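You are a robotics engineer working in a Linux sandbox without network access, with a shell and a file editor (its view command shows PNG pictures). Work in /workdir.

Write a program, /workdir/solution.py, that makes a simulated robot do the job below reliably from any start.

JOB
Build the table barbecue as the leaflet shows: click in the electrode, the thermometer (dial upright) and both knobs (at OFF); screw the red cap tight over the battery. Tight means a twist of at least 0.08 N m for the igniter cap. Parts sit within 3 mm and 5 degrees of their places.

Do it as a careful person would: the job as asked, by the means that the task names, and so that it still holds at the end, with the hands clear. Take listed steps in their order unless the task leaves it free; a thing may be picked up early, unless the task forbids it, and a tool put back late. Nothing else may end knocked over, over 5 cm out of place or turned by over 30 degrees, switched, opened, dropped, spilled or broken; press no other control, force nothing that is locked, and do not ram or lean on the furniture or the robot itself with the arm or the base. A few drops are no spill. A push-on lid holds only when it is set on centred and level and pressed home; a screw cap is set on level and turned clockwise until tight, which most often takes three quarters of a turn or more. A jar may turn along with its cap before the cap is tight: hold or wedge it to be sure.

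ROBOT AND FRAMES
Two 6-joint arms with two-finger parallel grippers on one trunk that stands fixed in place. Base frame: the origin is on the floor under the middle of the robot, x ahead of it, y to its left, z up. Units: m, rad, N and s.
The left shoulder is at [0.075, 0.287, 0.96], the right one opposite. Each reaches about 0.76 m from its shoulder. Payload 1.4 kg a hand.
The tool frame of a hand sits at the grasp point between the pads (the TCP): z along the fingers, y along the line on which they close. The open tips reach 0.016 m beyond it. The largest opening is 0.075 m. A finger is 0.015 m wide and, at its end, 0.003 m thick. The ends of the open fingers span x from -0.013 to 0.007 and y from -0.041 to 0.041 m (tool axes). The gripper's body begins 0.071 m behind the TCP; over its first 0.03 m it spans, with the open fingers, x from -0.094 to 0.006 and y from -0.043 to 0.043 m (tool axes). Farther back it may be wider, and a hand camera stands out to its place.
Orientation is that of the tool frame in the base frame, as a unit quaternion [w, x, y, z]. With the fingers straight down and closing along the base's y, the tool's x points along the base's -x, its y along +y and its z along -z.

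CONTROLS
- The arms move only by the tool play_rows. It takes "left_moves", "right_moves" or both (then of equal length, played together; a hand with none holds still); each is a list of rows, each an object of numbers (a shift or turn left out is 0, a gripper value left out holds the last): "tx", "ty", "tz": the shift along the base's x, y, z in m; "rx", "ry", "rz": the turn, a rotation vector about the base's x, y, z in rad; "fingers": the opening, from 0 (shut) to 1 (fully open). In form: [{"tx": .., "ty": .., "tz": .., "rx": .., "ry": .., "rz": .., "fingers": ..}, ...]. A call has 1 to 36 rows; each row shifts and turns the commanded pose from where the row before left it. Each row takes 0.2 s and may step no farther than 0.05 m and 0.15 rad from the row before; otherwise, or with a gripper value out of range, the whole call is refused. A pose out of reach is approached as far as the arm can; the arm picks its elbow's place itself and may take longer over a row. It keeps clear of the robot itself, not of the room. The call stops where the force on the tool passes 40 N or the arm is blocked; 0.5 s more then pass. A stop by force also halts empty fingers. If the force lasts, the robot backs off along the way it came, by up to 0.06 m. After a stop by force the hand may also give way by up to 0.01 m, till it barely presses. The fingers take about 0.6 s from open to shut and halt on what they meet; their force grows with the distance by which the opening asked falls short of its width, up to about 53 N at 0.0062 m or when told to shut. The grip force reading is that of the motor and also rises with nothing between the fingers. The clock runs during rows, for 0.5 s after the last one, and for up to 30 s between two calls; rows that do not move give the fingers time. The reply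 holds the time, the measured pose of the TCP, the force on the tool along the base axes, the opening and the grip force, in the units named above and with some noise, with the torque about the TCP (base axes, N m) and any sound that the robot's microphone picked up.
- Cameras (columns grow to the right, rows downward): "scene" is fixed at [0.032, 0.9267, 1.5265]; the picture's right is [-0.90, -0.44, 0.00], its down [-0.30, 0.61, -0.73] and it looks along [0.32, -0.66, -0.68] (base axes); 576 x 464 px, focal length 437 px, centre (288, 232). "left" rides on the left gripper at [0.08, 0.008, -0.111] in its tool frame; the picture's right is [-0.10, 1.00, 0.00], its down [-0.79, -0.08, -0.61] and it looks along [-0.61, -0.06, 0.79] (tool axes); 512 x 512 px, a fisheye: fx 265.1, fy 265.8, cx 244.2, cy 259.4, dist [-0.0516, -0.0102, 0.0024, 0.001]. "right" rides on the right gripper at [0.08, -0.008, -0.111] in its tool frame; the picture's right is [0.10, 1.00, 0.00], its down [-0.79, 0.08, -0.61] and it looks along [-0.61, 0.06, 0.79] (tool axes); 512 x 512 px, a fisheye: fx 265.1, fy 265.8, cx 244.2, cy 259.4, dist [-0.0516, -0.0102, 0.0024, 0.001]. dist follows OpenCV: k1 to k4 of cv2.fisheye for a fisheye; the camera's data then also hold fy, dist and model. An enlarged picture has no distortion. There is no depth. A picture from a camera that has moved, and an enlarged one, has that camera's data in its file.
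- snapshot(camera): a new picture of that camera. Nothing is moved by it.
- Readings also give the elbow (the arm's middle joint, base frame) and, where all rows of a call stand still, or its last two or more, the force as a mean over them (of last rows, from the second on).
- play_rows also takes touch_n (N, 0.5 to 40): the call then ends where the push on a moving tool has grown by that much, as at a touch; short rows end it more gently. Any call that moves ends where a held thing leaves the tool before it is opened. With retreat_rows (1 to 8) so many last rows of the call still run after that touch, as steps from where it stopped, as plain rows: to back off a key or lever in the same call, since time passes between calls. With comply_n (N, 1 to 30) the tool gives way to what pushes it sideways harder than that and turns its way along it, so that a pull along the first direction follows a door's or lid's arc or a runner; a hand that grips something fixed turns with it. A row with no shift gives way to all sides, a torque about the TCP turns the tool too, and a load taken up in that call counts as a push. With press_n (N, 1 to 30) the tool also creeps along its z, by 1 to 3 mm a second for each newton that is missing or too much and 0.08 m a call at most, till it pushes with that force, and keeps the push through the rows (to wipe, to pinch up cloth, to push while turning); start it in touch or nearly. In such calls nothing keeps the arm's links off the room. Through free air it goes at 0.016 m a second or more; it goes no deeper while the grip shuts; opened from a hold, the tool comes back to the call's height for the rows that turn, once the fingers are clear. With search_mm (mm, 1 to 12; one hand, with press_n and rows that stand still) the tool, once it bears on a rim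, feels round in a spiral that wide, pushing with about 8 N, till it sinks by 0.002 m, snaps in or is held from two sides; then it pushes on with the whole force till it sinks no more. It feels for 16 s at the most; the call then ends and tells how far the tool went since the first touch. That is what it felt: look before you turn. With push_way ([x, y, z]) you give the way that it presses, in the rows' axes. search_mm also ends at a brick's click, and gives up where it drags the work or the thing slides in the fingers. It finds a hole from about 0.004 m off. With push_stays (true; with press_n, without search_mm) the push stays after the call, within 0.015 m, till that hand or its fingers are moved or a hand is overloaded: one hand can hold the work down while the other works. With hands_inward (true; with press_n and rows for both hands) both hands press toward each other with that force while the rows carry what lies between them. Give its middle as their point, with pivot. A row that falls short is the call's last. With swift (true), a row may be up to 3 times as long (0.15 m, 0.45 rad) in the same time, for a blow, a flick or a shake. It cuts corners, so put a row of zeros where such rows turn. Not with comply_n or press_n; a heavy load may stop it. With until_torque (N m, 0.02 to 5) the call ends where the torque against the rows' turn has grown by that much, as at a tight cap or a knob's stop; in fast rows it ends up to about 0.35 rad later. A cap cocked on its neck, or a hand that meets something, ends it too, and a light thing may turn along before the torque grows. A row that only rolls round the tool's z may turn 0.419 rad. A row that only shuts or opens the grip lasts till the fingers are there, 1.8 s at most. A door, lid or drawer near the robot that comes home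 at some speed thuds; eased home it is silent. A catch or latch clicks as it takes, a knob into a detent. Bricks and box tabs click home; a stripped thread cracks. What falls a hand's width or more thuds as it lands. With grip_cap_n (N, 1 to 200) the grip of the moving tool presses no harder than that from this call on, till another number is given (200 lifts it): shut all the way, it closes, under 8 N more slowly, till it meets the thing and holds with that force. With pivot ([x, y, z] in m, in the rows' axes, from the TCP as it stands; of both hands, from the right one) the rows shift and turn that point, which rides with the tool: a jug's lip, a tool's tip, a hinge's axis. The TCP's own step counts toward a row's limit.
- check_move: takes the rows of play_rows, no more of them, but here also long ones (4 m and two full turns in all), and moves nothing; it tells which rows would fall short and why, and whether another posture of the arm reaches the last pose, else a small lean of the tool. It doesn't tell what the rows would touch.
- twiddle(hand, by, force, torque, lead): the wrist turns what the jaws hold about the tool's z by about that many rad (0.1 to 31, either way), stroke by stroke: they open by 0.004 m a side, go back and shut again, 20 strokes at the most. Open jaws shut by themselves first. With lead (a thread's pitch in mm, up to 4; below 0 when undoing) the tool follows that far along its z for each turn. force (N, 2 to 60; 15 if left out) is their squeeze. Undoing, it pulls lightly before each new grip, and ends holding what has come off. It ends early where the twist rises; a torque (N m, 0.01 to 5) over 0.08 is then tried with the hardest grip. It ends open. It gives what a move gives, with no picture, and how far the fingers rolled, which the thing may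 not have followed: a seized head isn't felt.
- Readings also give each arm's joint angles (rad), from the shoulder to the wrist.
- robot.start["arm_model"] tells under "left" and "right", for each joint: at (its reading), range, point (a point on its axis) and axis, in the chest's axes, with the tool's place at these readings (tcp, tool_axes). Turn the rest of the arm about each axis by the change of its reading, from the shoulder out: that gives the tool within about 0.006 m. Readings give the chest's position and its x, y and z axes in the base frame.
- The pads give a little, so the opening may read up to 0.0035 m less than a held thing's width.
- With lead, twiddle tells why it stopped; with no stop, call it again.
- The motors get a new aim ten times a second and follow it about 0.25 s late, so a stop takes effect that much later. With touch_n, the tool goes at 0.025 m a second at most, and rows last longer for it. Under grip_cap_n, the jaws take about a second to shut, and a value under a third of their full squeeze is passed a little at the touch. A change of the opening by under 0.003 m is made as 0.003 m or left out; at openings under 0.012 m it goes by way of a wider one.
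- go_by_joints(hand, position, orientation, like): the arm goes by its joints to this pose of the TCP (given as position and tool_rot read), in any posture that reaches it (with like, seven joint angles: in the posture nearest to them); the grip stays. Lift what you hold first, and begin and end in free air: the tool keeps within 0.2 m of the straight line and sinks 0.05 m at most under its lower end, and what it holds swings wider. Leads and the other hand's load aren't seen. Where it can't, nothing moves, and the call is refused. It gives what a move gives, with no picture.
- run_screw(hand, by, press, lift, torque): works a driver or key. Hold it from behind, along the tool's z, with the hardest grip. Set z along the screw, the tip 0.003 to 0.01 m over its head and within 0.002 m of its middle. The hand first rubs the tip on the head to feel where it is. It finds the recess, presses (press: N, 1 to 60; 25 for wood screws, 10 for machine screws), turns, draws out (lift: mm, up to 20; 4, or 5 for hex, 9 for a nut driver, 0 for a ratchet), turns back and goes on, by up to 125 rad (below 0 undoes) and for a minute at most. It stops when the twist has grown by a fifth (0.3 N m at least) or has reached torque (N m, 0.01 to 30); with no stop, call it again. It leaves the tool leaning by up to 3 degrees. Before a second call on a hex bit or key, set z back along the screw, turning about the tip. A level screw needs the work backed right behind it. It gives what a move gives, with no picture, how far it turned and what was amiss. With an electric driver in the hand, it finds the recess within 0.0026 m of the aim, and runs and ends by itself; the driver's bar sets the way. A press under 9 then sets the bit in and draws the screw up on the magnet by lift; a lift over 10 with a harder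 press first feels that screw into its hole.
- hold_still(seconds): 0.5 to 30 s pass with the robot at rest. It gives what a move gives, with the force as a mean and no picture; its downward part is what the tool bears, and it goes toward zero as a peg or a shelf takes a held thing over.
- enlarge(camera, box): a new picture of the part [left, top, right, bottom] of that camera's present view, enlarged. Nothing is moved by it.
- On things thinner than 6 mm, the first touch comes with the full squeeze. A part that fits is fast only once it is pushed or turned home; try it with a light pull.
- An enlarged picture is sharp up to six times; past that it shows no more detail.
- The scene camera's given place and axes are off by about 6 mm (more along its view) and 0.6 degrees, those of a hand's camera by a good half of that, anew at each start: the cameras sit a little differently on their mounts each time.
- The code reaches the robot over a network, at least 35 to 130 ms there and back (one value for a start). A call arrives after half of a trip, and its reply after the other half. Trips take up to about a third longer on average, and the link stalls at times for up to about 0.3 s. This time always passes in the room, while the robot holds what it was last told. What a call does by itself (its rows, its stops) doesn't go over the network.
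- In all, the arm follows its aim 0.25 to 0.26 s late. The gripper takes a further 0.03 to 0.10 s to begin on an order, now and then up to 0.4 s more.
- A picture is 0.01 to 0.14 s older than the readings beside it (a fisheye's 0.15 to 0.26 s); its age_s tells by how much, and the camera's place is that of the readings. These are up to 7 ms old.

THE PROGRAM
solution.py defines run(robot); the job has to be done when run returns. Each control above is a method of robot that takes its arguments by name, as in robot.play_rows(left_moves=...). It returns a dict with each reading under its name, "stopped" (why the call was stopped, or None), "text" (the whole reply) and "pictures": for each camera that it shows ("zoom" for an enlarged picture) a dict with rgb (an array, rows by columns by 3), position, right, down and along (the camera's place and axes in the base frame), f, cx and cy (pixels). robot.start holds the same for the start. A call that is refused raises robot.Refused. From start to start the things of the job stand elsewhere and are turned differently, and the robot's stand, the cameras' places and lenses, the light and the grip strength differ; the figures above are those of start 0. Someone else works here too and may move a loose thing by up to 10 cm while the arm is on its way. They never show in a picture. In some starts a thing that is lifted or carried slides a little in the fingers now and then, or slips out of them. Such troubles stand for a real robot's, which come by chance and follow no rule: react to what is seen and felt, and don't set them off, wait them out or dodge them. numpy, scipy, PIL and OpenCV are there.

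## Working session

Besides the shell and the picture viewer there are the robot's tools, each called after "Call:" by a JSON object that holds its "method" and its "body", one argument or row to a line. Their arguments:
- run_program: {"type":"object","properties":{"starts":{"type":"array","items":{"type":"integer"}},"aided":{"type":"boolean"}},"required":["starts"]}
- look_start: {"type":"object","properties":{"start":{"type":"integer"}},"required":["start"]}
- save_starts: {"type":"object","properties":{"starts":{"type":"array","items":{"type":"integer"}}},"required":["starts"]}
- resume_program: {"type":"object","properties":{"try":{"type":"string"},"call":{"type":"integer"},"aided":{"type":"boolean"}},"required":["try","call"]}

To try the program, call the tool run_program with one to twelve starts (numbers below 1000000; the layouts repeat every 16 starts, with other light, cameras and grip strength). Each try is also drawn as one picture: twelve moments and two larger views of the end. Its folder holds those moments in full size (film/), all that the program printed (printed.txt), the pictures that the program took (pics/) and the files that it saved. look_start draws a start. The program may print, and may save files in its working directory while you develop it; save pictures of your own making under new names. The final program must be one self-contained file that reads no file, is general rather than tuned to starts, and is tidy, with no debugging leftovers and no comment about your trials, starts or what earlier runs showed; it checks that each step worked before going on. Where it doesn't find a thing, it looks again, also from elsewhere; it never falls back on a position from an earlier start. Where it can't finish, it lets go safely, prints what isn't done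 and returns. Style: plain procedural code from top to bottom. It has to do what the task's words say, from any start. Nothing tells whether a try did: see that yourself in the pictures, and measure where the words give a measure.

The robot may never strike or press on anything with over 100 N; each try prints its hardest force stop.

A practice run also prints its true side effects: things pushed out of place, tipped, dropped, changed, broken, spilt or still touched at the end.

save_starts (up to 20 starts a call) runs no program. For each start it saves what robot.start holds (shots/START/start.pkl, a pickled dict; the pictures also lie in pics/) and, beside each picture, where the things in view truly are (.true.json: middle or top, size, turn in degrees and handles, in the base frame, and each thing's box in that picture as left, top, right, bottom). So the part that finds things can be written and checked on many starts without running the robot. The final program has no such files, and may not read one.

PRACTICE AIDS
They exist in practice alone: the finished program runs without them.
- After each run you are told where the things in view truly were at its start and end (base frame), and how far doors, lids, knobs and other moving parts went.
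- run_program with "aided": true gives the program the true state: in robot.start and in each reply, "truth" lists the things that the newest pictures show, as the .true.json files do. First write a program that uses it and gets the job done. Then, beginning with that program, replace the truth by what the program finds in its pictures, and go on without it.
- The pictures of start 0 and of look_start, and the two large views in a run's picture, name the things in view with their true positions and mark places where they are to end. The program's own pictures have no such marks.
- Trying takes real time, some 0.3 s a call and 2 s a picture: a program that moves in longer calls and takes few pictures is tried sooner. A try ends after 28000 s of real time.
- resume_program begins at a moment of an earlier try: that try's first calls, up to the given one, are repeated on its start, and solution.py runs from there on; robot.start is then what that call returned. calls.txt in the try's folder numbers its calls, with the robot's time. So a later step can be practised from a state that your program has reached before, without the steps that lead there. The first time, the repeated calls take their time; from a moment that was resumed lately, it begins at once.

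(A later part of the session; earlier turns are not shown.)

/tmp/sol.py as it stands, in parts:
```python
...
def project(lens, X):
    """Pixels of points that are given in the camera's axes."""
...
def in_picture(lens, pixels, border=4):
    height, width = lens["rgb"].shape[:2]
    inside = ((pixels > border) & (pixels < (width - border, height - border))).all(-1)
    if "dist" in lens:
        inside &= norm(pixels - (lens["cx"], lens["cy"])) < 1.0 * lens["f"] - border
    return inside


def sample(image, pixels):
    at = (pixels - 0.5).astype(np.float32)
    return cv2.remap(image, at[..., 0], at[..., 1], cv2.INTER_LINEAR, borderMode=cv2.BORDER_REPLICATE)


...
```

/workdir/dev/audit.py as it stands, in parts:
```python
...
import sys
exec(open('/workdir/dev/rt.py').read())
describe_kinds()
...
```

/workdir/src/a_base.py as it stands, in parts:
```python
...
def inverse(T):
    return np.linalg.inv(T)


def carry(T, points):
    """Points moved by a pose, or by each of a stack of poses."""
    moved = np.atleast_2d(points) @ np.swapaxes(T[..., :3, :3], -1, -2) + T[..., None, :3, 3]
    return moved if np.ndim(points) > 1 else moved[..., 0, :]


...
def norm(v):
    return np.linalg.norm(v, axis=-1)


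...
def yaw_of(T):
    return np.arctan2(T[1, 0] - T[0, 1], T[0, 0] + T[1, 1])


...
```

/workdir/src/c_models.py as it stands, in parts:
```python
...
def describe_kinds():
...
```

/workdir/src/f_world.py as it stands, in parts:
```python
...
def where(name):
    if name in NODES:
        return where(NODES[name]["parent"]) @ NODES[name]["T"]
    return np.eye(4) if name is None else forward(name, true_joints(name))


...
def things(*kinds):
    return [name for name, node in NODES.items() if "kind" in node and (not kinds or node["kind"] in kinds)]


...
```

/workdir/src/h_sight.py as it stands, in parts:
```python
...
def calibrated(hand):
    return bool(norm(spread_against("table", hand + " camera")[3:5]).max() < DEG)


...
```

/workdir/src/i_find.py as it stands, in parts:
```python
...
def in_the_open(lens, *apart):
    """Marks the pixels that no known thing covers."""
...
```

```bash
cd /workdir && cat src/h_sight.py src/i_find.py
```

```text
# ---------------------------------------------------------------- looking at things that are known

KNOCKED = doubt(7, 0, 0, 2)
GAZE = np.array([-0.17, 0, 0.985])
PLATE_MESH = solid([block(30, 0, 125, 430, 780, 840, "hand")])
LINK_MESH = solid([block(0, 0, 36, 36, -30, 290, "hand")])


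def picture(hand, around=None):
    """A new picture of a hand's camera, enlarged about these points if any are given."""
    camera = hand + " camera"
    pixels = project(ARMS[hand]["lens"], carry(inverse(where(camera)), around if around is not None else np.zeros((1, 3))))
    middle, half = (pixels.max(0) + pixels.min(0)) / 2, max(np.ptp(pixels, axis=0).max() / 2 + 10, 45)
    if around is None or half > 150:
        lens = RIG["robot"].snapshot(camera=hand)["pictures"][hand]
    else:
        box = np.r_[np.clip(middle - half, 0, 472), np.clip(middle + half, 40, 512)]
        lens = RIG["robot"].enlarge(camera=hand, box=[int(v) for v in box])["pictures"]["zoom"] | {"box": box}
    return dict(lens, hand=hand, q=ARMS[hand]["q"], gap=ARMS[hand]["gap"])


def in_the_way(*apart):
    """The meshes that may hide something, with their poses."""
    meshes = [(kind_of(name)["mesh"], where(name)) for name in things() if name not in apart] + [(PLATE_MESH, np.eye(4))]
    for hand in HANDS:
        q = true_joints(hand)
        joints, swing = arm_chain(hand, q)[0], rot_z(SIDE[hand] * q[0])
        meshes += [(hand_at(ARMS[hand]["gap"])["mesh"], where(hand)), (LINK_MESH, pose(swing @ rot_y(q[1]), joints[1])),
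                   (LINK_MESH, pose(swing @ rot_y(q[1] + q[2]), joints[2]) @ shift(-0.06, 0, 0))]
    return meshes


def outlook(name, lens):
    """Where a picture was taken from and what may hide a thing in it; for a picture that was kept, as it was then."""
    return lens.get("outlook") or (where(lens["hand"] + " camera"), in_the_way(name))


def mesh_error(name, camera):
    """A mesh that is a little too large or too small is seen at a wrong distance."""
    return np.c_[doubt(0.15, 0.15, 0.15, 0.15), np.r_[0.012 * (middle_of(name) - where(camera)[:3, 3]), 0, 0, 0]]


def sight(name, lens, T, spread, tries, enough=0.58):
    """Fits a thing to a picture, from this pose and then from others about it, without changing the belief."""
    (C, others), facts = outlook(name, lens), kind_of(name)

    def better(result):
        return result if result["score"] > best["score"] + 0.005 and result["count"] > 0.6 * first["count"] else best

    best = first = fit(lens, C, facts["mesh"], T, spread, others)
    if tries == 1 or first["count"] < 40:
        return best
    for step in np.random.default_rng(0).standard_normal((tries - 1, 6)) @ spread.T:
        if best["score"] < enough:
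            best = better(fit(lens, C, facts["mesh"], nudge(T, step), spread * 0.7, others))
    for _ in range(3):
        before = best
        for echo in facts["echoes"]:
            best = better(fit(lens, C, facts["mesh"], best["T"] @ echo, spread * 0.3, others, 2))
        if best is before:
            break
    return best


def wanderings(name, boldness, score):
    """The ways in which a thing may have moved unnoticed, each with the gain in score and the number of edge points
    that it takes to show it. A held thing swings between the pads more readily than it slides; the firebox stays
    where it is unless it is knocked."""
    wander = NODES[name]["wander"] * boldness
    if holder_of(name):
        return [(1.5 * wander[:, 4:5], 0.05, 50), (wander, 0.11, 100 * (kind_of(name)["shell"]["high"][1] > 0.03))]
    knocked = [(KNOCKED, 0.1, 150)] if name == "firebox" and score < 0.58 else []
    return [(wander, 0.06 if NODES[name]["seat"] is None else 0.1, 0)] + knocked


def sunk(name, T):
    """Whether a seated thing at this pose would reach down into what it sits on."""
    node = NODES[name]
    return node["seat"] is not None and carry(inverse(where(node["parent"]) @ node["seat"]) @ T,
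                                              kind_of(name)["mesh"]["points"])[:, 2].min() < -1.8 * MM


def observe(name, lens, boldness=1.0, tries=5, least=0.45):
    """Corrects the belief by a thing in a picture; None if too little of it is in view, else whether it was there.

    Only a clearly better fit shows that the thing has wandered; then what was known of its pose is given up."""
    camera, turn = lens["hand"] + " camera", both(where(NODES[name]["parent"])[:3, :3])
    known, error = spread_against(name, camera), mesh_error(name, camera)
    cov = known @ known.T + error @ error.T
    result, wandered = sight(name, lens, where(name), root_of(cov), 1), None
    if result["count"] < 40:
        return None
    for wander, gain, count in wanderings(name, boldness, result["score"]) if result["score"] < 0.66 or tries > 9 else ():
        wide = sight(name, lens, where(name), root_of(cov + turn @ wander @ wander.T @ turn.T), tries, 0.58 if tries < 10 else 1)
        step = step_to(where(name), wide["T"])
        far = step @ wide["info"] @ np.linalg.solve(np.eye(6) + cov @ wide["info"], step) > 20
        if wide["score"] > result["score"] + (gain if far else 0.01) and wide["count"] > 0.6 * result["count"]:
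            if not far or wide["count"] > count and (wide["score"] > result["score"] + 0.2 or not sunk(name, wide["T"])):
                result, wandered = wide, wander if far else None
    if result["score"] < least * (0.8 if name == "hood" else 1):
        return False
    if wandered is not None:
        loosen(name, wandered)
    take_fit(name, camera, result, error)
    return True


def share_in_view(name, lens, meshes=None):
    """How much of a thing is in the picture and not behind these meshes, or else behind anything."""
    back, dots = inverse(where(lens["hand"] + " camera")), kind_of(name)["shell"]["dots"]
    X = carry(back @ where(name), dots[::1 + len(dots) // 60])
    depth = first_hits(unit(X), [(mesh, back @ T) for mesh, T in meshes or in_the_way(name)])[0]
    return np.mean(in_picture(lens, project(lens, X)) & (X[:, 2] > 0) & (depth > norm(X) - 5 * MM))


def take_bearings(lens):
    """Corrects the belief by the firebox; where that is not seen in its place, the arm's calibration is doubted.

    Tells whether it was there, or None if too little of it shows."""
    hand, camera = lens["hand"], lens["hand"] + " camera"
    share = share_in_view("firebox", lens) if things("firebox") else 0
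    if share < 0.15:
        return None
    if calibrated(hand):
        seen = observe("firebox", lens)
        if seen or share < 0.35:
            return seen or None
    kept, places = BELIEF["cov"].copy(), ARMS[hand]["places"][ZEROS]
    BELIEF["cov"][places, places] += (0.3 * ZERO_ERROR) ** 2
    loosen(camera, doubt(1, 1, 0.2, 0.2))
    if observe("firebox", lens, tries=16, least=0.5):
        return True
    BELIEF["cov"] = kept
    return False if share > 0.35 else None


def calibrated(hand):
    return bool(norm(spread_against("table", hand + " camera")[3:5]).max() < DEG)


def corners_of(name):
    body = kind_of(name)["shell"]
    return carry(where(name), np.stack(np.meshgrid(*zip(body["low"], body["high"])), -1).reshape(-1, 3))


def find_own_fingers(hand, lens):
    camera = hand + " camera"
    result = fit(lens, where(camera), solid(finger_pieces(ARMS[hand]["gap"])), where(hand),
                 spread_against(hand, camera), [(solid(WRIST_PIECES[:2]), where(hand))], 5)
    if result["score"] > 0.45:
        take_fit(hand, camera, result, doubt(0.3, 0.3, 0.3, 0.3))
    return result["score"]


def view_of(hand, point, turn=0.0, distances=(0.3, 0.26, 0.22, 0.34)):
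    """A free pose of the tool from which its camera sees this point, as nearly from above as may be."""
    bodies = obstacles() + [(SLAB, raised(where("table"), 0.11))]
    heading = np.arctan2(*(point - arm_base(hand))[1::-1]) + turn
    for pitch, distance in itertools.product(np.arange(0, 1, 0.1), distances):
        R = pointing(heading, pitch)
        T = pose(R, point - R @ (ARMS[hand]["mount"][:3, 3] + distance * GAZE))
        q = joints_for(hand, T)
        if arm_room(hand, q) > 0.12 and clearance(arm_dots(hand, [q]), bodies, 0.04)[0] > 0.03:
            return T
    raise Trouble("no view of it")


# ---------------------------------------------------------------- finding things by their colours

# how each paint differs from the table in lightness, two tints and busyness: the mean, then the spread
LOOKS = {"table": (0, 0, 0, -4.2, 0.22, 0.025, 0.035, 0.8), "green": (-0.4, -0.38, 0, -3.7, 0.35, 0.12, 0.08, 1),
         "grey": (-0.35, -0.03, 0.1, -3.5, 0.35, 0.03, 0.04, 0.9), "steel": (0.05, 0.04, -0.05, -2.6, 0.38, 0.08, 0.16, 0.8),
         "brass": (-0.6, 0.45, -1.4, -2.6, 0.3, 0.15, 0.45, 0.8), "black": (-0.7, -0.03, 0.08, -2.3, 0.3, 0.08, 0.07, 0.8),
         "iron": (-0.55, 0, 0.03, -2.2, 0.3, 0.03, 0.035, 0.55), "shade": (-0.7, 0, 0.03, -2.2, 0.35, 0.03, 0.04, 0.6),
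         "white": (0.25, 0.04, -0.04, -2.3, 0.2, 0.035, 0.06, 0.6),
         "red": (-0.4, 1.4, -0.75, -3, 0.35, 0.45, 0.3, 0.9), "blue": (-0.6, -0.3, 0.65, -2.2, 0.35, 0.22, 0.4, 0.6),
         "brown": (-0.55, 0.2, -0.38, -3.1, 0.25, 0.08, 0.13, 0.9), "wood": (-0.3, 0.34, -0.42, -3.4, 0.25, 0.08, 0.1, 0.8),
         "beech": (-0.25, 0.42, -0.8, -3.6, 0.35, 0.1, 0.18, 0.9), "hand": (-0.8, 0.03, 0, -4, 0.3, 0.04, 0.07, 0.7),
         "lime": (-0.3, -0.7, -0.25, -2.1, 0.35, 0.3, 0.2, 0.6), "paper": (0.2, 0.02, -0.05, -3, 0.3, 0.06, 0.08, 1)}
STOCK = {"firebox": 1, "hood": 1, "grate": 2, "tent": 3, "rack": 1, "burner": 2, "cup": 1, "thermometer": 1, "knob": 2,
         "cap": 1, "battery": 1, "electrode": 1}
MERITS = {"stand": 0.42, "firebox": 0.7, "hood": 0.75, "rack": 0.6, "cup": 0.55, "thermometer": 0.6}
VIEWS = [("left", -0.26, 0, 0), ("left", -0.24, -0.03, -0.9), ("left", -0.38, -0.12, -0.4), ("left", -0.38, 0.28, 0),
         ("left", -0.19, 0.3, 0), ("right", -0.26, -0.05, 0.3), ("right", -0.38, -0.22, 0), ("right", -0.19, -0.27, 0),
         ("right", -0.38, -0.4, 0), ("right", -0.14, -0.4, 0)]
# the tone in which the marks of a round thing stand out, and dots (mm) where it is higher (1) or lower (-1) than about them
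MARKS = {"knob": (0, [(x, y, 23.7, 1 if abs(x) < 2 else -1) for x in (-3, -1, 1, 3) for y in range(4, 13)]),
         "thermometer": (1, [(*rot_z(-2.4) @ (r, 0, 36), 1) for r in range(4, 14)]
                         + [(*rot_z(a) @ (15, 0, 36), -1) for a in np.linspace(0.82, 1.46, 10)])}
LOST = {}
LOSSES = collections.Counter()
FALLEN = set()
CELL = 0.003
TABLE_MESH = solid([block(-218, -10, 278, 490, -20, 0, "table")])
IN_RACK = 0.006
OVERHEAD = ((0.01, 0.01, 1), (0.7, 0, 1), (-0.7, 0, 1), (0, 0.7, 1), (0, -0.7, 1))
ON_TABLE = doubt(4, 1, 0.2, 3)
ASKEW = doubt(3, 3, 4, 4)
WANDERS = {"firebox": doubt(1.5, 0, 0, 0.7), "stand": doubt(1.5, 0, 0, 0.7), "thermometer": doubt(4, 2, 3, 3)}


def note_table_tone(lens, points):
    """Judges the tones of the bare table from these points of it, some of which may lie under things not yet found."""
    camera = lens["hand"] + " camera"
    pixels = project(lens, carry(inverse(where(camera)), points))
    pixels = pixels[sample(in_the_open(lens).astype(np.uint8), pixels[None])[0] * in_picture(lens, pixels) > 0]
    if len(pixels) > 150:
        found = sample(picture_tones(lens), pixels[None, ::1 + len(pixels) // 500])[0]
        odds = likelihoods(found[None] - found[:, None], ("table", "grey", "green"))
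        plain = found[norm(found[:, 1:] - found[np.log(odds.sum(0) + 10).sum(1).argmax(), 1:]) < 0.04]
        NODES[camera]["tone"] = np.r_[np.percentile(plain[:, 0], 65), np.median(plain[:, 1:], 0)]


def likelihoods(marks, paints):
    looks = np.array([LOOKS[name] for name in paints], np.float32).reshape(-1, 2, 4)[..., :marks.shape[-1]]
    return np.array([(1 + np.square((marks - mean) / spread).sum(-1) / 6) ** -5 / spread.prod() for mean, spread in looks])


def paint_odds(lens):
    """For each paint, how much each pixel speaks for it (up to 1) or against it (down to -1)."""
    if "odds" not in lens:
        marks = picture_tones(lens) - NODES[lens["hand"] + " camera"]["tone"].astype(np.float32)
        if "box" not in lens:
            slope = np.hypot(*np.gradient(marks[..., 0]))
            marks = np.dstack([marks, np.log(cv2.GaussianBlur(slope, (0, 0), 1.5) + 0.004)])
        likely = likelihoods(marks, PAINTS)
        lens["odds"] = np.clip(np.log(likely / (likely.mean(0) + 0.3 * likely[0])) / 2 + 0.3, -1, 1)
        lens["odds"][PAINT_NUMBER["steel"]] *= 0.4
    return lens["odds"]


def in_the_open(lens, *apart):
    """Marks the pixels that no known thing covers."""
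    height, width = lens["rgb"].shape[:2]
    covered = np.zeros((height, width), np.uint8)
    for mesh, T in in_the_way(*apart):
        corners = carry(inverse(where(lens["hand"] + " camera")) @ T, mesh["points"])[mesh["faces"]]
        rims = np.concatenate([np.linspace(corners[:, k], corners[:, (k + 1) % 4], 5, False, axis=1) for k in range(4)], 1)
        for rim in project(lens, rims[(corners[..., 2] > 0.005).all(1)]):
            cv2.fillPoly(covered, [np.clip(rim, -3000, 3000).astype(np.int32)], 1)
    pixels = np.stack(np.meshgrid(np.arange(width), np.arange(height)), -1)
    return in_picture(lens, pixels) & (cv2.dilate(covered, np.ones((7, 7), np.uint8)) == 0)


def unexplained(lens):
    """The distance of what is known to be in each pixel, the odds of each paint beyond those of the paint that is
    known to be there, and where the known things have no edge. Nothing is sought in front of the floor."""
    C, (height, width) = where(lens["hand"] + " camera"), lens["rgb"].shape[:2]
    directions = rays(lens, np.stack(np.meshgrid(np.arange(1, width, 2), np.arange(1, height, 2)), -1))
    bodies = [(mesh, inverse(C) @ T) for mesh, T in in_the_way() + [(TABLE_MESH, where("stand"))]]
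    hits = [first_hits(rows.reshape(-1, 3), bodies)[:3] for rows in np.array_split(directions, 16)]
    depth, paint, normal = (np.concatenate(parts).reshape(*directions.shape[:2], -1) for parts in zip(*hits))
    marks = np.dstack([normal, paint, np.log(depth) * 10]).astype(np.float32)
    edges = (cv2.dilate(marks, np.ones((5, 5))) - cv2.erode(marks, np.ones((5, 5)))).max(2) > 0.8
    depth, paint, plain = (v.repeat(2, 0).repeat(2, 1) for v in (depth[..., 0], paint[..., 0], ~edges))
    odds = paint_odds(lens)
    odds = np.maximum(odds - np.take_along_axis(odds, paint[None], 0).clip(0), -1)
    return depth.astype(np.float32), np.where(depth < 2, odds, odds.clip(max=0)), plain & (depth < 2)


def size_of(kind_name):
    return norm(np.ptp(KINDS[kind_name]["mesh"]["points"], axis=0))


def is_round(kind_name):
    return KINDS[kind_name]["turns"] == ROUND or kind_name == "knob"


@functools.cache
def poses_on_table(kind_name, fallen):
    """The thermometer may also stand on its stem, on the table or in the rack; what has fallen may lie any way up."""
    facts = KINDS[kind_name]
    if not fallen:
        return list(facts["rests"]) + [np.eye(4), shift(0, 0, IN_RACK)] * (kind_name == "thermometer")
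< truncated lines 275-287 >
...k, dots, paints = np.random.default_rng(0), [], []
    for eye in np.array(eyes):
        directions = unit(pick.uniform(points.min(0), points.max(0), (600 // len(eyes), 3)) - eye)
        depth, paint, _, body = first_hits(directions, [(mesh, shift(*-eye) @ T)])
        dots.append((eye + directions * depth[:, None])[body == 0])
        paints.append(paint[body == 0])
    dots, paints = np.vstack(dots), np.concatenate(paints)
    count = int(np.clip(np.ptp(points, axis=0).max() * 1000, 40, 70 if fallen else 120))
    some = pick.permutation(len(dots))[:count]
    above = pose(rot_x(np.pi), eyes[0])
    edges = edge_points(dict(f=2000, cx=9000, cy=9000, rgb=np.empty((18000, 18000, 0))), mesh, inverse(above) @ T, [], 2)
    few = slice(0, None, 1 + len(edges["P"]) // count)
    return dots[some], paints[some], carry(above, edges["P"][few]), -np.arctan2(*edges["across"][few].T[::-1])


def likely_poses(kind_name, lens, area, yaws, news=None):
    """For the three places among these level points that look most like a kind of thing, how much they do so and its
    likeliest poses there. What has fallen is sought among the known things, by the news in the picture."""
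    facts, C, fallen = KINDS[kind_name], where(lens["hand"] + " camera"), news is not None
    size = size_of(kind_name)
    cell = max(CELL, size / (40 if fallen else 70))
    rim = 2 + int(norm(carry(np.array(poses_on_table(kind_name, fallen)), facts["mesh"]["points"])[..., :2]).max() / cell)
    xs, ys = (np.arange(area[:, k].min() - rim * cell, area[:, k].max() + (rim + 1) * cell, cell) for k in (0, 1))
    plane = np.stack(np.meshgrid(xs, ys, area[:1, 2], indexing="ij"), -1)[:, :, 0]
    if fallen:
        depth, odds, plain = news
    else:
        bare = in_the_open(lens, {"firebox": "stand", "hood": "stand", "thermometer": "rack"}.get(kind_name))
        if kind_name == "stand":
            bare &= cv2.blur(paint_odds(lens)[PAINT_NUMBER["green"]], (21, 21)) < 0.3
        depth, odds, plain = bare * np.float32(9), paint_odds(lens), np.ones_like(bare)
    down, right = np.gradient(picture_tones(lens), axis=(0, 1)) * plain[..., None]
    slopes = cv2.GaussianBlur(np.dstack([(right * right).sum(2), (right * down).sum(2), (down * down).sum(2)]), (0, 0),
                              0.5 * cell * lens["f"] / norm(C[:3, 3] - area.mean(0)))

    @functools.cache
    def level_view(level):
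        """Where a level of the space over the table is in the picture, whether it shows, and how its edges run."""
        X = carry(inverse(C), plane + 2 * cell * level * UP)
        pixels = project(lens, X)
        shows = in_picture(lens, pixels) & (sample(depth, pixels) > (norm(X) - 0.02 if fallen else 4.5))
        shows &= within_table(plane) > -0.01 if things("stand") else True
        x, y = map(unit, np.gradient(pixels, axis=(0, 1)))
        M = sample(slopes, pixels)[..., [[0, 1], [1, 2]]]
        xx, xy, yy = (np.einsum("...i,...ij,...j", a, M, b) for a, b in ((x, x), (x, y), (y, y)))
        return pixels, shows.astype(np.float32), (shows * (xx - yy + 2j * xy) / (xx + yy + 0.0004)).astype(np.complex64)

    @functools.cache
    def layer(level, paint):
        return sample(odds[paint], level_view(level)[0]) * level_view(level)[1]

    def mean_over(dots, yaw, values):
        cells = np.rint(dots @ rot_z(yaw).T / (cell, cell, 2 * cell)).astype(int) + (rim, rim, 0)
        return sum(values(n, k, np.s_[i:i + len(xs) - 2 * rim, j:j + len(ys) - 2 * rim])
                   for n, (i, j, k) in enumerate(cells.tolist())) / len(dots)

    eyes = (tuple(C[:3, 3] - area.mean(0)),) if kind_name == "stand" else OVERHEAD
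    poses, maps = [], []
    for rest, T in enumerate(poses_on_table(kind_name, fallen)):
        dots, paints, edges, across = surface_dots(kind_name, fallen, rest, eyes)
        repeats = (ROUND if is_round(kind_name) else facts["turns"]) if abs(T[2, 2]) > 0.99 else 1
        for yaw in yaws[:len(yaws) // repeats]:
            twice = np.exp(-2j * (across + yaw)).astype(np.complex64)
            colour = mean_over(dots, yaw, lambda n, k, part: layer(k, paints[n])[part])
            lines = mean_over(edges, yaw, lambda n, k, part: level_view(k)[2][part] * twice[n]).real
            shown = mean_over(dots[::4], yaw, lambda n, k, part: level_view(k)[1][part])
            poses.append(spin(yaw) @ T)
            maps.append((colour + lines) / (1 + np.maximum(shown, 0.5) * 3) * 2)
    maps, poses, plane, found = np.array(maps), np.array(poses), plane[rim:-rim, rim:-rim], []
    maps[:, cKDTree(area).query(plane)[0] > 0.015] = -1
    for _ in range(3):
        top = maps.max()
        near = norm(plane - plane[np.unravel_index(maps.argmax(), maps.shape)[1:]]) < max(0.025, size / 3)
        local, group = maps[:, near], []
        while len(group) < 5 and local.max() > max(0.4 * top, 0.15):
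            k, place = np.unravel_index(local.argmax(), local.shape)
            group.append(shift(*plane[near][place]) @ poses[k])
            local[(poses[:, :3, :3] * poses[k, :3, :3]).sum((1, 2)) > 1 + 2 * np.cos(0.6)] = -1
        found += [(top, group)] * bool(group)
        maps[:, near] = -1
    return found


def colour_match(name, lens, T):
    """How well a thing at this pose suits the picture's colours, how bare the table is about it, and what share shows."""
    C, others = outlook(name, lens)
    back, mesh = inverse(C), kind_of(name)["mesh"]
    outline = project(lens, carry(back @ T, mesh["points"]))
    margin = 0.009 * lens["f"] / norm((back @ T)[:3, 3])
    pixels = np.stack(np.meshgrid(*np.linspace(outline.min(0) - margin, outline.max(0) + margin, 60).T), -1).reshape(-1, 2)
    directions = rays(lens, pixels)
    depth, paint, _, body = first_hits(directions, [(mesh, back @ T)])
    shows = in_picture(lens, pixels)
    shows &= first_hits(directions, [(m, back @ S) for m, S in others])[0] > depth - 2 * MM
    own = shows & (body == 0)
    if own.sum() < 20:
        return -1.0, -1.0, 0.0
    away = cKDTree(pixels[body == 0]).query(pixels)[0]
    ring = shows & (away > 0.4 * margin) & (away < margin)
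    column, row = pixels[shows].astype(int).T
    odds = np.zeros(len(pixels))
    odds[shows] = paint_odds(lens)[paint[shows], row, column]
    return (np.average(odds[own], weights=np.bincount(paint[own])[paint[own]] ** -0.6), odds[ring].sum() / (ring.sum() + 10),
            own.sum() / (body == 0).sum())


def turn_to_marks(name, lens, T):
    """The turn about its axis that brings a round thing to where its marks are seen; None if they do not show."""
    tone, dots = MARKS[NODES[name]["kind"]]
    dots, signs = np.array(dots)[:, :3] * MM, np.array(dots)[:, 3]
    T = inverse(where(lens["hand"] + " camera")) @ T
    eye = carry(inverse(T), np.zeros(3)) - dots.mean(0)
    turns = np.array([spin(a) for a in np.arange(360) * DEG])
    blurred = cv2.GaussianBlur(picture_tones(lens)[..., tone], (0, 0), 0.4 * MM * lens["f"] / norm(eye))
    match = sample(blurred, project(lens, carry(T @ turns, dots))) @ signs / len(signs)
    REPORT_MARKS(name, lens, unit(eye)[2], match)
    return turns[match.argmax()] if unit(eye)[2] > 0.2 and match.max() - np.median(match) > 0.08 else None


def weigh_pose(name, kind_name, lens, guess, T):
    """Enters a thing on the table at a guessed pose, on trial, and fits it to the picture from T; the merit tells how
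    much it looks like it."""
    camera = lens["hand"] + " camera"
    leaning = 3.0 if kind_name == "thermometer" else 0.05
    set_node(name, "table", inverse(where("table")) @ guess, doubt(40, 0.3 + leaning / 4, leaning, 30), kind=kind_name,
             wander=WANDERS.get(kind_name, ON_TABLE), seat=None)
    slant = np.diag([0, 0, 1, 1, 1, 0]) @ lever(T[:3, 3] - where("table")[:3, 3]) @ spread_against("table", camera)
    spread = np.c_[slant, doubt(2 + 12 * size_of(kind_name), 0.5 + leaning / 4, leaning, 4), mesh_error(name, camera)]
    spread = root_of(spread @ spread.T)
    result = sight(name, lens, T, spread, 12 if norm(slant[3]) > DEG else 3, 0.62)
    turn = turn_to_marks(name, lens, result["T"]) if kind_name in MARKS and "box" in lens else None
    if turn is not None:
        T = result["T"] @ turn
        NODES[name]["T"] = NODES[name]["T"] @ turn
        result = sight(name, lens, T, 0.5 * spread + np.outer(np.r_[0, 0, 0, T[:3, 2]], np.r_[0, 0, 0, T[:3, 2]]) * 2 * DEG, 1)
    colour, bare, shown = colour_match(name, lens, result["T"])
    return dict(result, colour=colour, bare=bare, shown=shown, guess=guess, entered=NODES[name]["T"],
                merit=(result["score"] + 0.4 * colour + 0.3 * min(bare, 0))
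                * (shown > np.interp(size_of(kind_name), (0.15, 0.25), (0.8, 0.55))))


def forget(name):
    NODES[name].pop("kind", None)
    NODES[name]["parent"] = "table"


def lose(name, fallen=False):
    """Gives up what was known of a thing, but for the place about which to look for it. What is lost again and again
    may lie any way up."""
    LOST[name] = middle_of(name) * (1, 1, 0) + (table_height() + 0.02) * UP
    LOSSES[name] += 1
    if fallen or LOSSES[name] > 1 and name != "rack":
        FALLEN.add(name)
    forget(name)


def forget_overlaps(name):
    """A cup or a thermometer that seems to reach into a thing that has just been found was a glint on it."""
    for faint in {"cup", "thermometer"} & set(things()) - {name} if name != "rack" else ():
        dots = carry(where(faint), kind_of(faint)["shell"]["dots"])
        if NODES[faint]["parent"] == "table" and clearance(dots, [(kind_of(name)["shell"], where(name))]) < -4 * MM:
            forget(faint)


def find_one(name, kind_name, lens, places):
    """Enters a thing at the first of these places where it bears a closer look."""
    camera = lens["hand"] + " camera"
    for guesses in places:
        results = sorted((weigh_pose(name, kind_name, lens, T, T) for T in guesses), key=lambda result: -result["merit"])
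        best = results[0]
        REPORT(name, lens, best)
        if best["merit"] > 0.48 and kind_name not in ("stand", "firebox", "hood"):
            view = picture(lens["hand"], carry(best["T"], kind_of(name)["mesh"]["points"]))
            best = max((weigh_pose(name, kind_name, view, result["guess"], result["T"]) for result in results
                        if result["merit"] > best["merit"] - 0.3), key=lambda result: result["merit"])
            REPORT(name, view, best)
        if best["merit"] > MERITS.get(kind_name, 0.65) and best["score"] > np.interp(best["colour"], (0.3, 0.5), (0.48, 0.4)):
            NODES[name]["T"] = best["entered"]
            take_fit(name, camera, best, mesh_error(name, camera))
            forget_overlaps(name)
            return True
        forget(name)
    return False


def find_in(lens, kind_name, area, yaws=np.arange(0, 360, 10) * DEG):
    """Enters the things of one kind that are missing and show in this picture."""
    for name in names_of(kind_name):
        if name not in things():
            places = [group for _, group in likely_poses(kind_name, lens, area, yaws)]
            if kind_name == "thermometer" and things("rack") and share_in_view("rack", lens) > 0.3:
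                places.insert(0, [where("rack") @ shift(0, y, IN_RACK) for y in (-0.03, 0.03)])
            if not find_one(name, kind_name, lens, places):
                return


def names_of(kind_name):
    count = STOCK.get(kind_name, 1)
    return [kind_name] if count == 1 else [f"{kind_name} {k + 1}" for k in range(count)]


def missing():
    return [name for kind_name in STOCK for name in names_of(kind_name) if name not in things()]


def table_points():
    grid = np.stack(np.meshgrid(*np.linspace(TABLETOP[0, :2], TABLETOP[-1, :2], 80).T, [0]), -1).reshape(-1, 3)
    return carry(where("stand"), grid)


def find_stand():
    """The leaflet's stand marks the table's place, and with it the wall's and the cupboard's."""
    ahead = np.stack(np.meshgrid(np.linspace(0.25, 1, 75), np.linspace(-0.3, 0.7, 50), [table_height()]), -1).reshape(-1, 3)
    for hand in HANDS[::-1]:
        travel(hand, PARKED[hand], False)
        lens = dict(RIG["robot"].snapshot(camera="scene")["pictures"]["scene"], hand="scene")
        set_node("scene camera", None, camera_pose(lens), doubt(7, 7, 0.6, 0.6))
        note_table_tone(lens, ahead[ahead[:, 0] < 0.6])
        if "tone" in NODES["scene camera"]:
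            find_in(lens, "stand", ahead[ahead[:, 0] > 0.45], np.arange(-15, 16, 5) * DEG)
        if things("stand"):
            return loosen("stand", doubt(12, 0, 0, 0.5))
    raise Trouble("the table is not to be seen")


def table_in_view(hand):
    points = table_points()
    return points[unit(points - where(hand + " camera")[:3, 3]) @ where(hand)[:3, :3] @ GAZE > 0.72]


def find_firebox_anew(lens):
    """What is known of the firebox is given up only if it is clearly seen elsewhere."""
    node, cov = dict(NODES["firebox"]), BELIEF["cov"].copy()
    forget("firebox")
    find_in(lens, "firebox", table_in_view(lens["hand"]))
    if not things("firebox"):
        NODES["firebox"], BELIEF["cov"] = node, cov


def check_places(lens, *apart):
    """A loose thing that should be in plain view but is not in its place is lost."""
    hand = lens["hand"]
    for name in things(*STOCK) * calibrated(hand):
        offset = carry(inverse(where(hand + " camera")), middle_of(name))
        if NODES[name]["parent"] != "table" or name in apart or LOSSES[name] > 2 or norm(offset) > 0.36 or unit(offset)[2] < 0.68:
            continue
        if share_in_view(name, lens) > 0.6 and observe(name, lens, tries=3) is False and not look_closely(name, hand):
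            lose(name)


def look_about(hand):
    """Takes a wide picture and checks what is known against it."""
    lens = picture(hand)
    if take_bearings(lens) is False and calibrated(hand):
        find_firebox_anew(lens)
    check_places(lens, "firebox")
    if calibrated(hand):
        observe("stand", lens, least=0.55)
    return lens


def scan(hand):
    """Looks about and searches the middle of the picture for what is missing."""
    lens, camera = look_about(hand), hand + " camera"
    if not load_of(hand):
        find_own_fingers(hand, lens)
    note_table_tone(lens, table_points())
    for kind_name in STOCK:
        points = table_in_view(hand)
        if len(points) and "tone" in NODES[camera] and (kind_name == "firebox" or calibrated(hand)):
            find_in(lens, kind_name, points)


def scan_from(hand, point, turn):
    try:
        travel(hand, view_of(hand, point, turn))
    except Trouble:
        return
    scan(hand)


def survey(rounds, wanted):
    """Looks over the table from a set of places, turned anew in each round, till the things wanted are found."""
    for extra in rounds:
        for hand, x, y, turn in VIEWS:
            if extra and not set(missing()) & set(wanted):
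                return
            scan_from(hand, carry(where("stand"), np.array([x - extra / 20, y, 0.03])), turn + extra)
```

```bash
cd /workdir && cat > dev/t70.py <<'E'
import sys
exec(open('/workdir/dev/rt.py').read())
describe_kinds()
xs=np.arange(-.56,-.36,.002);ys=np.arange(.58,-.6,-.002)
G=np.stack(np.meshgrid(ys,xs[::-1]),-1)[...,::-1];G=np.concatenate([G,np.zeros_like(G[...,:1])],-1)
out=[]
for run in sys.argv[1:]:
    best=np.full(G.shape[:2],9.);im=np.zeros(G.shape,np.uint8)
    fs=sorted(glob.glob(f'/workdir/runs/{run}*/ov/0*.pkl'))
    fs=[f for f in fs if 15<int(f[-8:-4])<110]
    for f in fs:
        l,st=pickle.load(open(f,'rb'))
        if 'dist' not in l: continue
        for k,v in pickle.loads(st).items(): globals()[k].update(v)
        if not things('firebox') or not calibrated(l['hand']): continue
        C=where(l['hand']+' camera');X=carry(inverse(C)@where('stand'),G.reshape(-1,3)).reshape(G.shape);px=project(l,X)
        ok=in_picture(l,px)&(X[...,2]>0)&(sample(in_the_open(l).astype(np.uint8),px)>0)
        c=norm(X)**2/abs(C[2,3]-.74);ok&=c<best;best[ok]=c[ok];im[ok]=sample(l['rgb'],px)[ok]
    r=int((-.36+.497)/.002);im[r,::4]=(255,0,255)
    for y in(.48,-.5): im[::4,int((.58-y)/.002)]=(255,0,255)
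    cv2.putText(im,f"{run} L{int(run.split('start')[1])%16} x={where('stand')[0,3]:.3f} yaw {yaw_of(where('stand'))/DEG:.1f}",(2,12),0,.4,(255,255,0));out.append(im)
while len(out)%2: out.append(out[0]*0)
cv2.imwrite('v/a.png',cv2.resize(np.vstack([np.hstack(out[i:i+2]) for i in range(0,len(out),2)]),None,fx=1.3,fy=1.3,interpolation=cv2.INTER_CUBIC)[...,::-1])
E
python dev/t70.py 050_start64 050_start65 050_start66 050_start67 046_start52 046_start53 042_start38 047_start55 047_start56 049_start57 048_start58 048_start59 042_start44 049_start61 049_start62 049_start63
```

```text
(no output)
```

View /workdir/v/a.png

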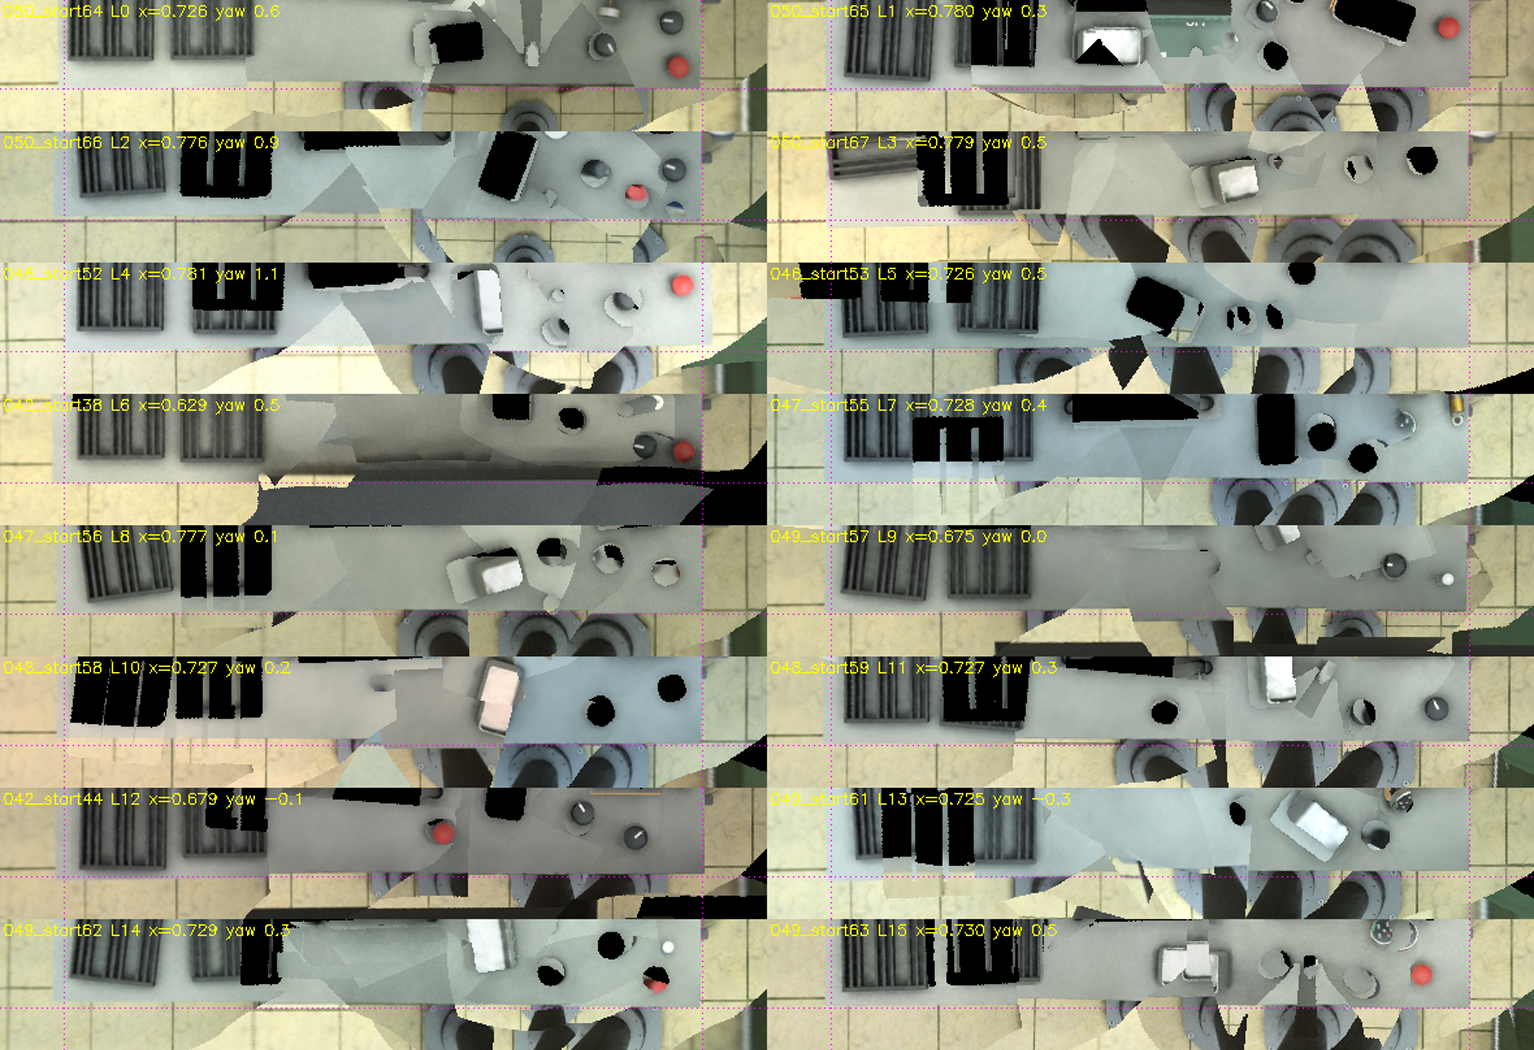

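```bash
cd /workdir && W=160 ./lg 050_start65 345 413 | grep -v "home_in\|friction\|stand now" | awk '!/ > / || ($1>=370 && $1<=390)' | head -90
```

```text
 345 570 see burner 1 345 Z True 0.66 230 0.3 -0.1 -0.1 |-0.5 -0.5 -0.2
 345 570 see burner 2 344 W True 0.55 202 0.5 0.4 -0.5 |0.1 -0.0 0.0
 345 570 SEAT burner 1 believed -0.4 0.8 0.0 |0.8 -0.3 0.4 true [-0. 0.5 1.] tilt 0 yaw 0
 345 570 SAVE put burner 1 real 404
 345 570 TAKE tent 1 left cost 0.7
 345 570 TRAVEL left [573. -12. 787.] tilt 35
 349 580 see firebox 349 W True 0.68 119 -1.3 0.0 -0.0 |-0.1 0.1 0.2
 349 580 see tent 1 349 W True 0.82 157 0.5 -0.3 0.9 |-0.2 0.0 -0.0
 350 580 see tent 1 350 Z True 0.79 179 0.1 0.0 0.2 |-0.0 0.0 0.0
 350 580 see tent 2 349 W True 0.53 117 -0.4 -1.1 -0.0 |-0.0 0.1 -0.1
 350 580 see tent 3 349 W True 0.65 160 -0.0 0.1 -0.0 |-0.0 0.0 -0.0
 352 582 see tent 1 352 Z True 0.75 204 0.0 -1.4 0.6 |-0.2 -0.1 -0.1
 357 588 lower 4 calls [0.3 0.4 12.2] -> [-0.6 -1.4 0.3] rot [0.1 0.4 -0.]
 361 593 see tent 1 361 Z True 0.67 217 0.6 0.1 1.3 |0.1 0.0 0.2
 361 593 held 1.4 0.1 0.4 |-0.2 0.2 -0.1
 361 593 SAVE took tent 1 real 415
 361 593 FEED_IN tent 1 roll 0
 361 593 TRAVEL left [532. 254. 918.] tilt 35
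 364 598 see firebox 364 W True 0.77 661 1.7 0.4 1.3 |0.0 -0.3 0.1
 364 598 see tent 1 364 W True 0.65 143 0.0 -0.0 -0.1 |0.1 0.1 -0.0
 364 598 SEAT tent 1 believed -1.3 -3.0 85.6 |-1.2 0.2 0.1 true [-1. -2.5 84.] tilt 0 yaw -180
 366 601 see firebox 366 W True 0.77 579 0.3 -0.6 0.3 |-0.1 -0.1 -0.1
 366 601 see tent 1 366 W True 0.68 143 0.1 -0.0 -0.0 |0.0 0.1 -0.0
 366 601 SEAT tent 1 believed -0.7 -0.3 58.8 |-0.1 0.1 -0.0 true [-1. -0.5 58.] tilt 0 yaw -180
 368 604 see firebox 368 W True 0.77 516 0.3 0.1 0.3 |0.0 -0.1 0.1
 368 604 see tent 1 368 W True 0.64 108 -0.2 -0.0 0.0 |-0.1 -0.0 0.0
 368 604 SEAT tent 1 believed 0.5 0.7 29.6 |0.0 0.0 -0.1 true [0. 0.5 29.] tilt 0 yaw -180
 370 605 see firebox 370 W True 0.77 517 0.0 0.3 0.1 |0.0 0.0 0.0
 370 605 see tent 1 370 W True 0.65 98 -0.2 -0.0 0.0 |-0.0 -0.0 0.0
 370 605 SEAT tent 1 believed 0.2 0.2 28.2 |0.0 -0.2 -0.1 true [0. 0.5 27.] tilt 0 yaw -180
 371 607 > [-0.1 0.1 -2.5] did [2. 0.1 -0.1] at [2.1 -0.1 32.2] F [-2.7 0.2 -0.7] 
 372 608 > [-0. 0. -2.5] did [-0.3 -0.1 -2.4] at [1.8 -0.2 29.8] F [-2.7 0. -0.1] 
 373 610 > [-1.1 0.1 -2.5] did [1.7 0. -0.4] at [3.5 -0.2 29.4] F [-0.7 0.3 1.7] 
 374 611 > [-0. 0. -2.5] did [1.1 -0.5 -1.] at [4.6 -0.7 28.4] F [-1.9 -0.1 2.4] 
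 375 612 > [-1.9 0.4 -2.5] did [-0.4 -0.7 -2.7] at [4.2 -1.4 25.7] F [-2.2 0.2 2.2] 
 376 613 > [0. 0.8 -2.5] did [1.5 -0. -1.2] at [5.7 -1.4 24.5] F [-3.7 0.4 0.8] 
 377 614 > [0. 0.9 -2.5] w [-0.6 0. 0.] did [0.1 0.5 -1.2] at [5.8 -0.9 23.3] F [-0.3 0. 2.5] 
 378 616 > [0. 0.5 -2.5] w [-0.3 0. -0.] did [0.4 0.1 -3.9] at [6.2 -0.8 19.4] F [-0.6 -0.3 2.4] 
 379 617 > [0. 0.1 -2.5] w [-0.6 0. -0.] did [0.1 0.5 -2.3] at [6.3 -0.3 17.1] F [-0.1 -0.7 2.6] 
 380 618 > [0. 0. -2.5] w [-0.4 0. -0.] did [0.2 -0.4 -2.] at [6.5 -0.7 15.1] F [-0.3 -0.9 2.2] 
 381 619 > [0. 0. -2.5] w [-0. 0. 0.] did [0.1 0.6 -2.5] at [6.6 -0.1 12.7] F [-4. -0.1 1.2] 
 382 620 > [0. 0. -2.5] w [-0.6 0. 0.] did [0.3 -0.2 -2.2] at [6.9 -0.3 10.5] F [-0.2 -0.7 2.3] 
 383 622 > [0. 0. -2.5] w [-0.6 0. 0.] did [0.6 -0.1 -2.3] at [7.5 -0.4 8.2] F [-0.4 -0.7 2.5] 
 384 623 > [0. 0. -2.5] w [-0.5 0. 0.] did [0.6 -0.1 -2.5] at [8. -0.5 5.7] F [-0.3 -0.8 2.2] 
 385 624 > [0. 0. -2.5] w [-0.4 0. 0.] did [-0.1 0.7 -2.1] at [8. 0.2 3.6] F [0. -0.1 2.4] 
 386 625 > [0. -0.1 -2.5] w [-0.2 0. 0.] did [-0.3 0.3 -2.9] at [7.6 0.5 0.7] F [-4.2 0.5 3.3] 
 387 626 > [0. -0.3 -1.2] w [-0.3 0. 0.] did [0.3 -0.6 0.5] at [7.9 -0.1 1.2] F [-2.1 0.1 9.7] 
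 387 626 lower 17 calls [0.1 -0.2 32.2] -> [7.9 -0.1 1.2] rot [-0.4 -0.5 0.1]
 388 626 see firebox 388 W True 0.68 422 -0.0 0.3 0.1 |0.0 0.0 0.1
 388 626 SEAT tent 1 believed 0.3 7.9 -2.9 |0.5 -0.4 0.1 true [0. 6.5 -24.] tilt 21 yaw -180
 388 626 MAKE_FAST tent 1
 388 626 LET_GO tent 1
 391 633 CHECK_SEATED tent 1
 391 633 CHECK_LAYER tent
 392 633 see firebox 392 W True 0.77 580 0.7 0.5 0.6 |0.0 -0.1 0.1
 392 633 see tent 1 392 W True 0.80 107 -2.2 0.4 -4.6 |1.4 -14.5 0.3
 393 633 see tent 1 393 Z True 0.82 106 0.3 -0.1 -0.7 |-0.3 -0.6 0.0
 393 633 TROUBLE check_seated it does not sit right
 393 633 TROUBLE make_fast it does not sit right
 393 633 PRINT tent: it does not sit right
 393 633 RECOVER tent
 393 633 BACK_OFF left
 395 637 TRAVEL left [510. 246. 986.] tilt 11
 397 639 see firebox 397 W True 0.66 1014 -1.3 -0.3 -0.5 |-0.0 0.2 -0.0
 397 639 see stand 397 W True 0.66 83 0.1 0.3 -0.4 |0.0 0.0 0.0
 397 639 CHECK_LAYER burner
 398 639 see firebox 398 W True 0.65 1019 0.1 -0.0 -0.0 |-0.0 -0.0 -0.0
 398 639 see burner 1 398 W True 0.55 173 -0.2 0.2 0.1 |0.2 0.0 -0.1
 398 639 see burner 2 398 W True 0.67 179 -0.2 -0.6 0.2 |-0.2 -0.0 0.1
 398 639 TAKE tent 1 left cost 0.1
 398 639 TRAVEL left [541. 254. 917.] tilt 30
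 400 643 see firebox 400 W True 0.73 717 0.9 0.6 0.7 |0.1 -0.1 0.0
 400 643 see tent 1 400 W True 0.81 126 -0.1 -0.0 0.6 |0.2 0.4 -0.0
 401 643 see tent 1 401 Z True 0.80 129 0.9 -0.0 0.1 |-0.1 0.3 -0.0
 404 649 see tent 1 404 Z True 0.74 85 0.1 -0.9 -0.7 |-0.3 -0.3 -0.0
 409 655 lower 4 calls [0.2 0.4 11.] -> [-0.2 -0.1 -0.3] rot [0.3 1.4 0.2]
 413 660 see tent 1 413 Z True 0.67 171 3.0 0.2 1.4 |-0.5 -14.5 -0.3
 413 660 held -5.4 0.2 0.6 |0.5 -15.9 -0.3
 413 660 SAVE took tent 1 real 454
 413 660 FEED_IN tent 1 roll 0
 413 660 TRAVEL left [547. 254. 919.] tilt 1
 413 660 TROUBLE travel out of reach
 413 660 TROUBLE feed_in out of reach
 413 660 PRINT tent: out of reach
 413 660 RECOVER tent
 413 660 BACK_OFF left
```

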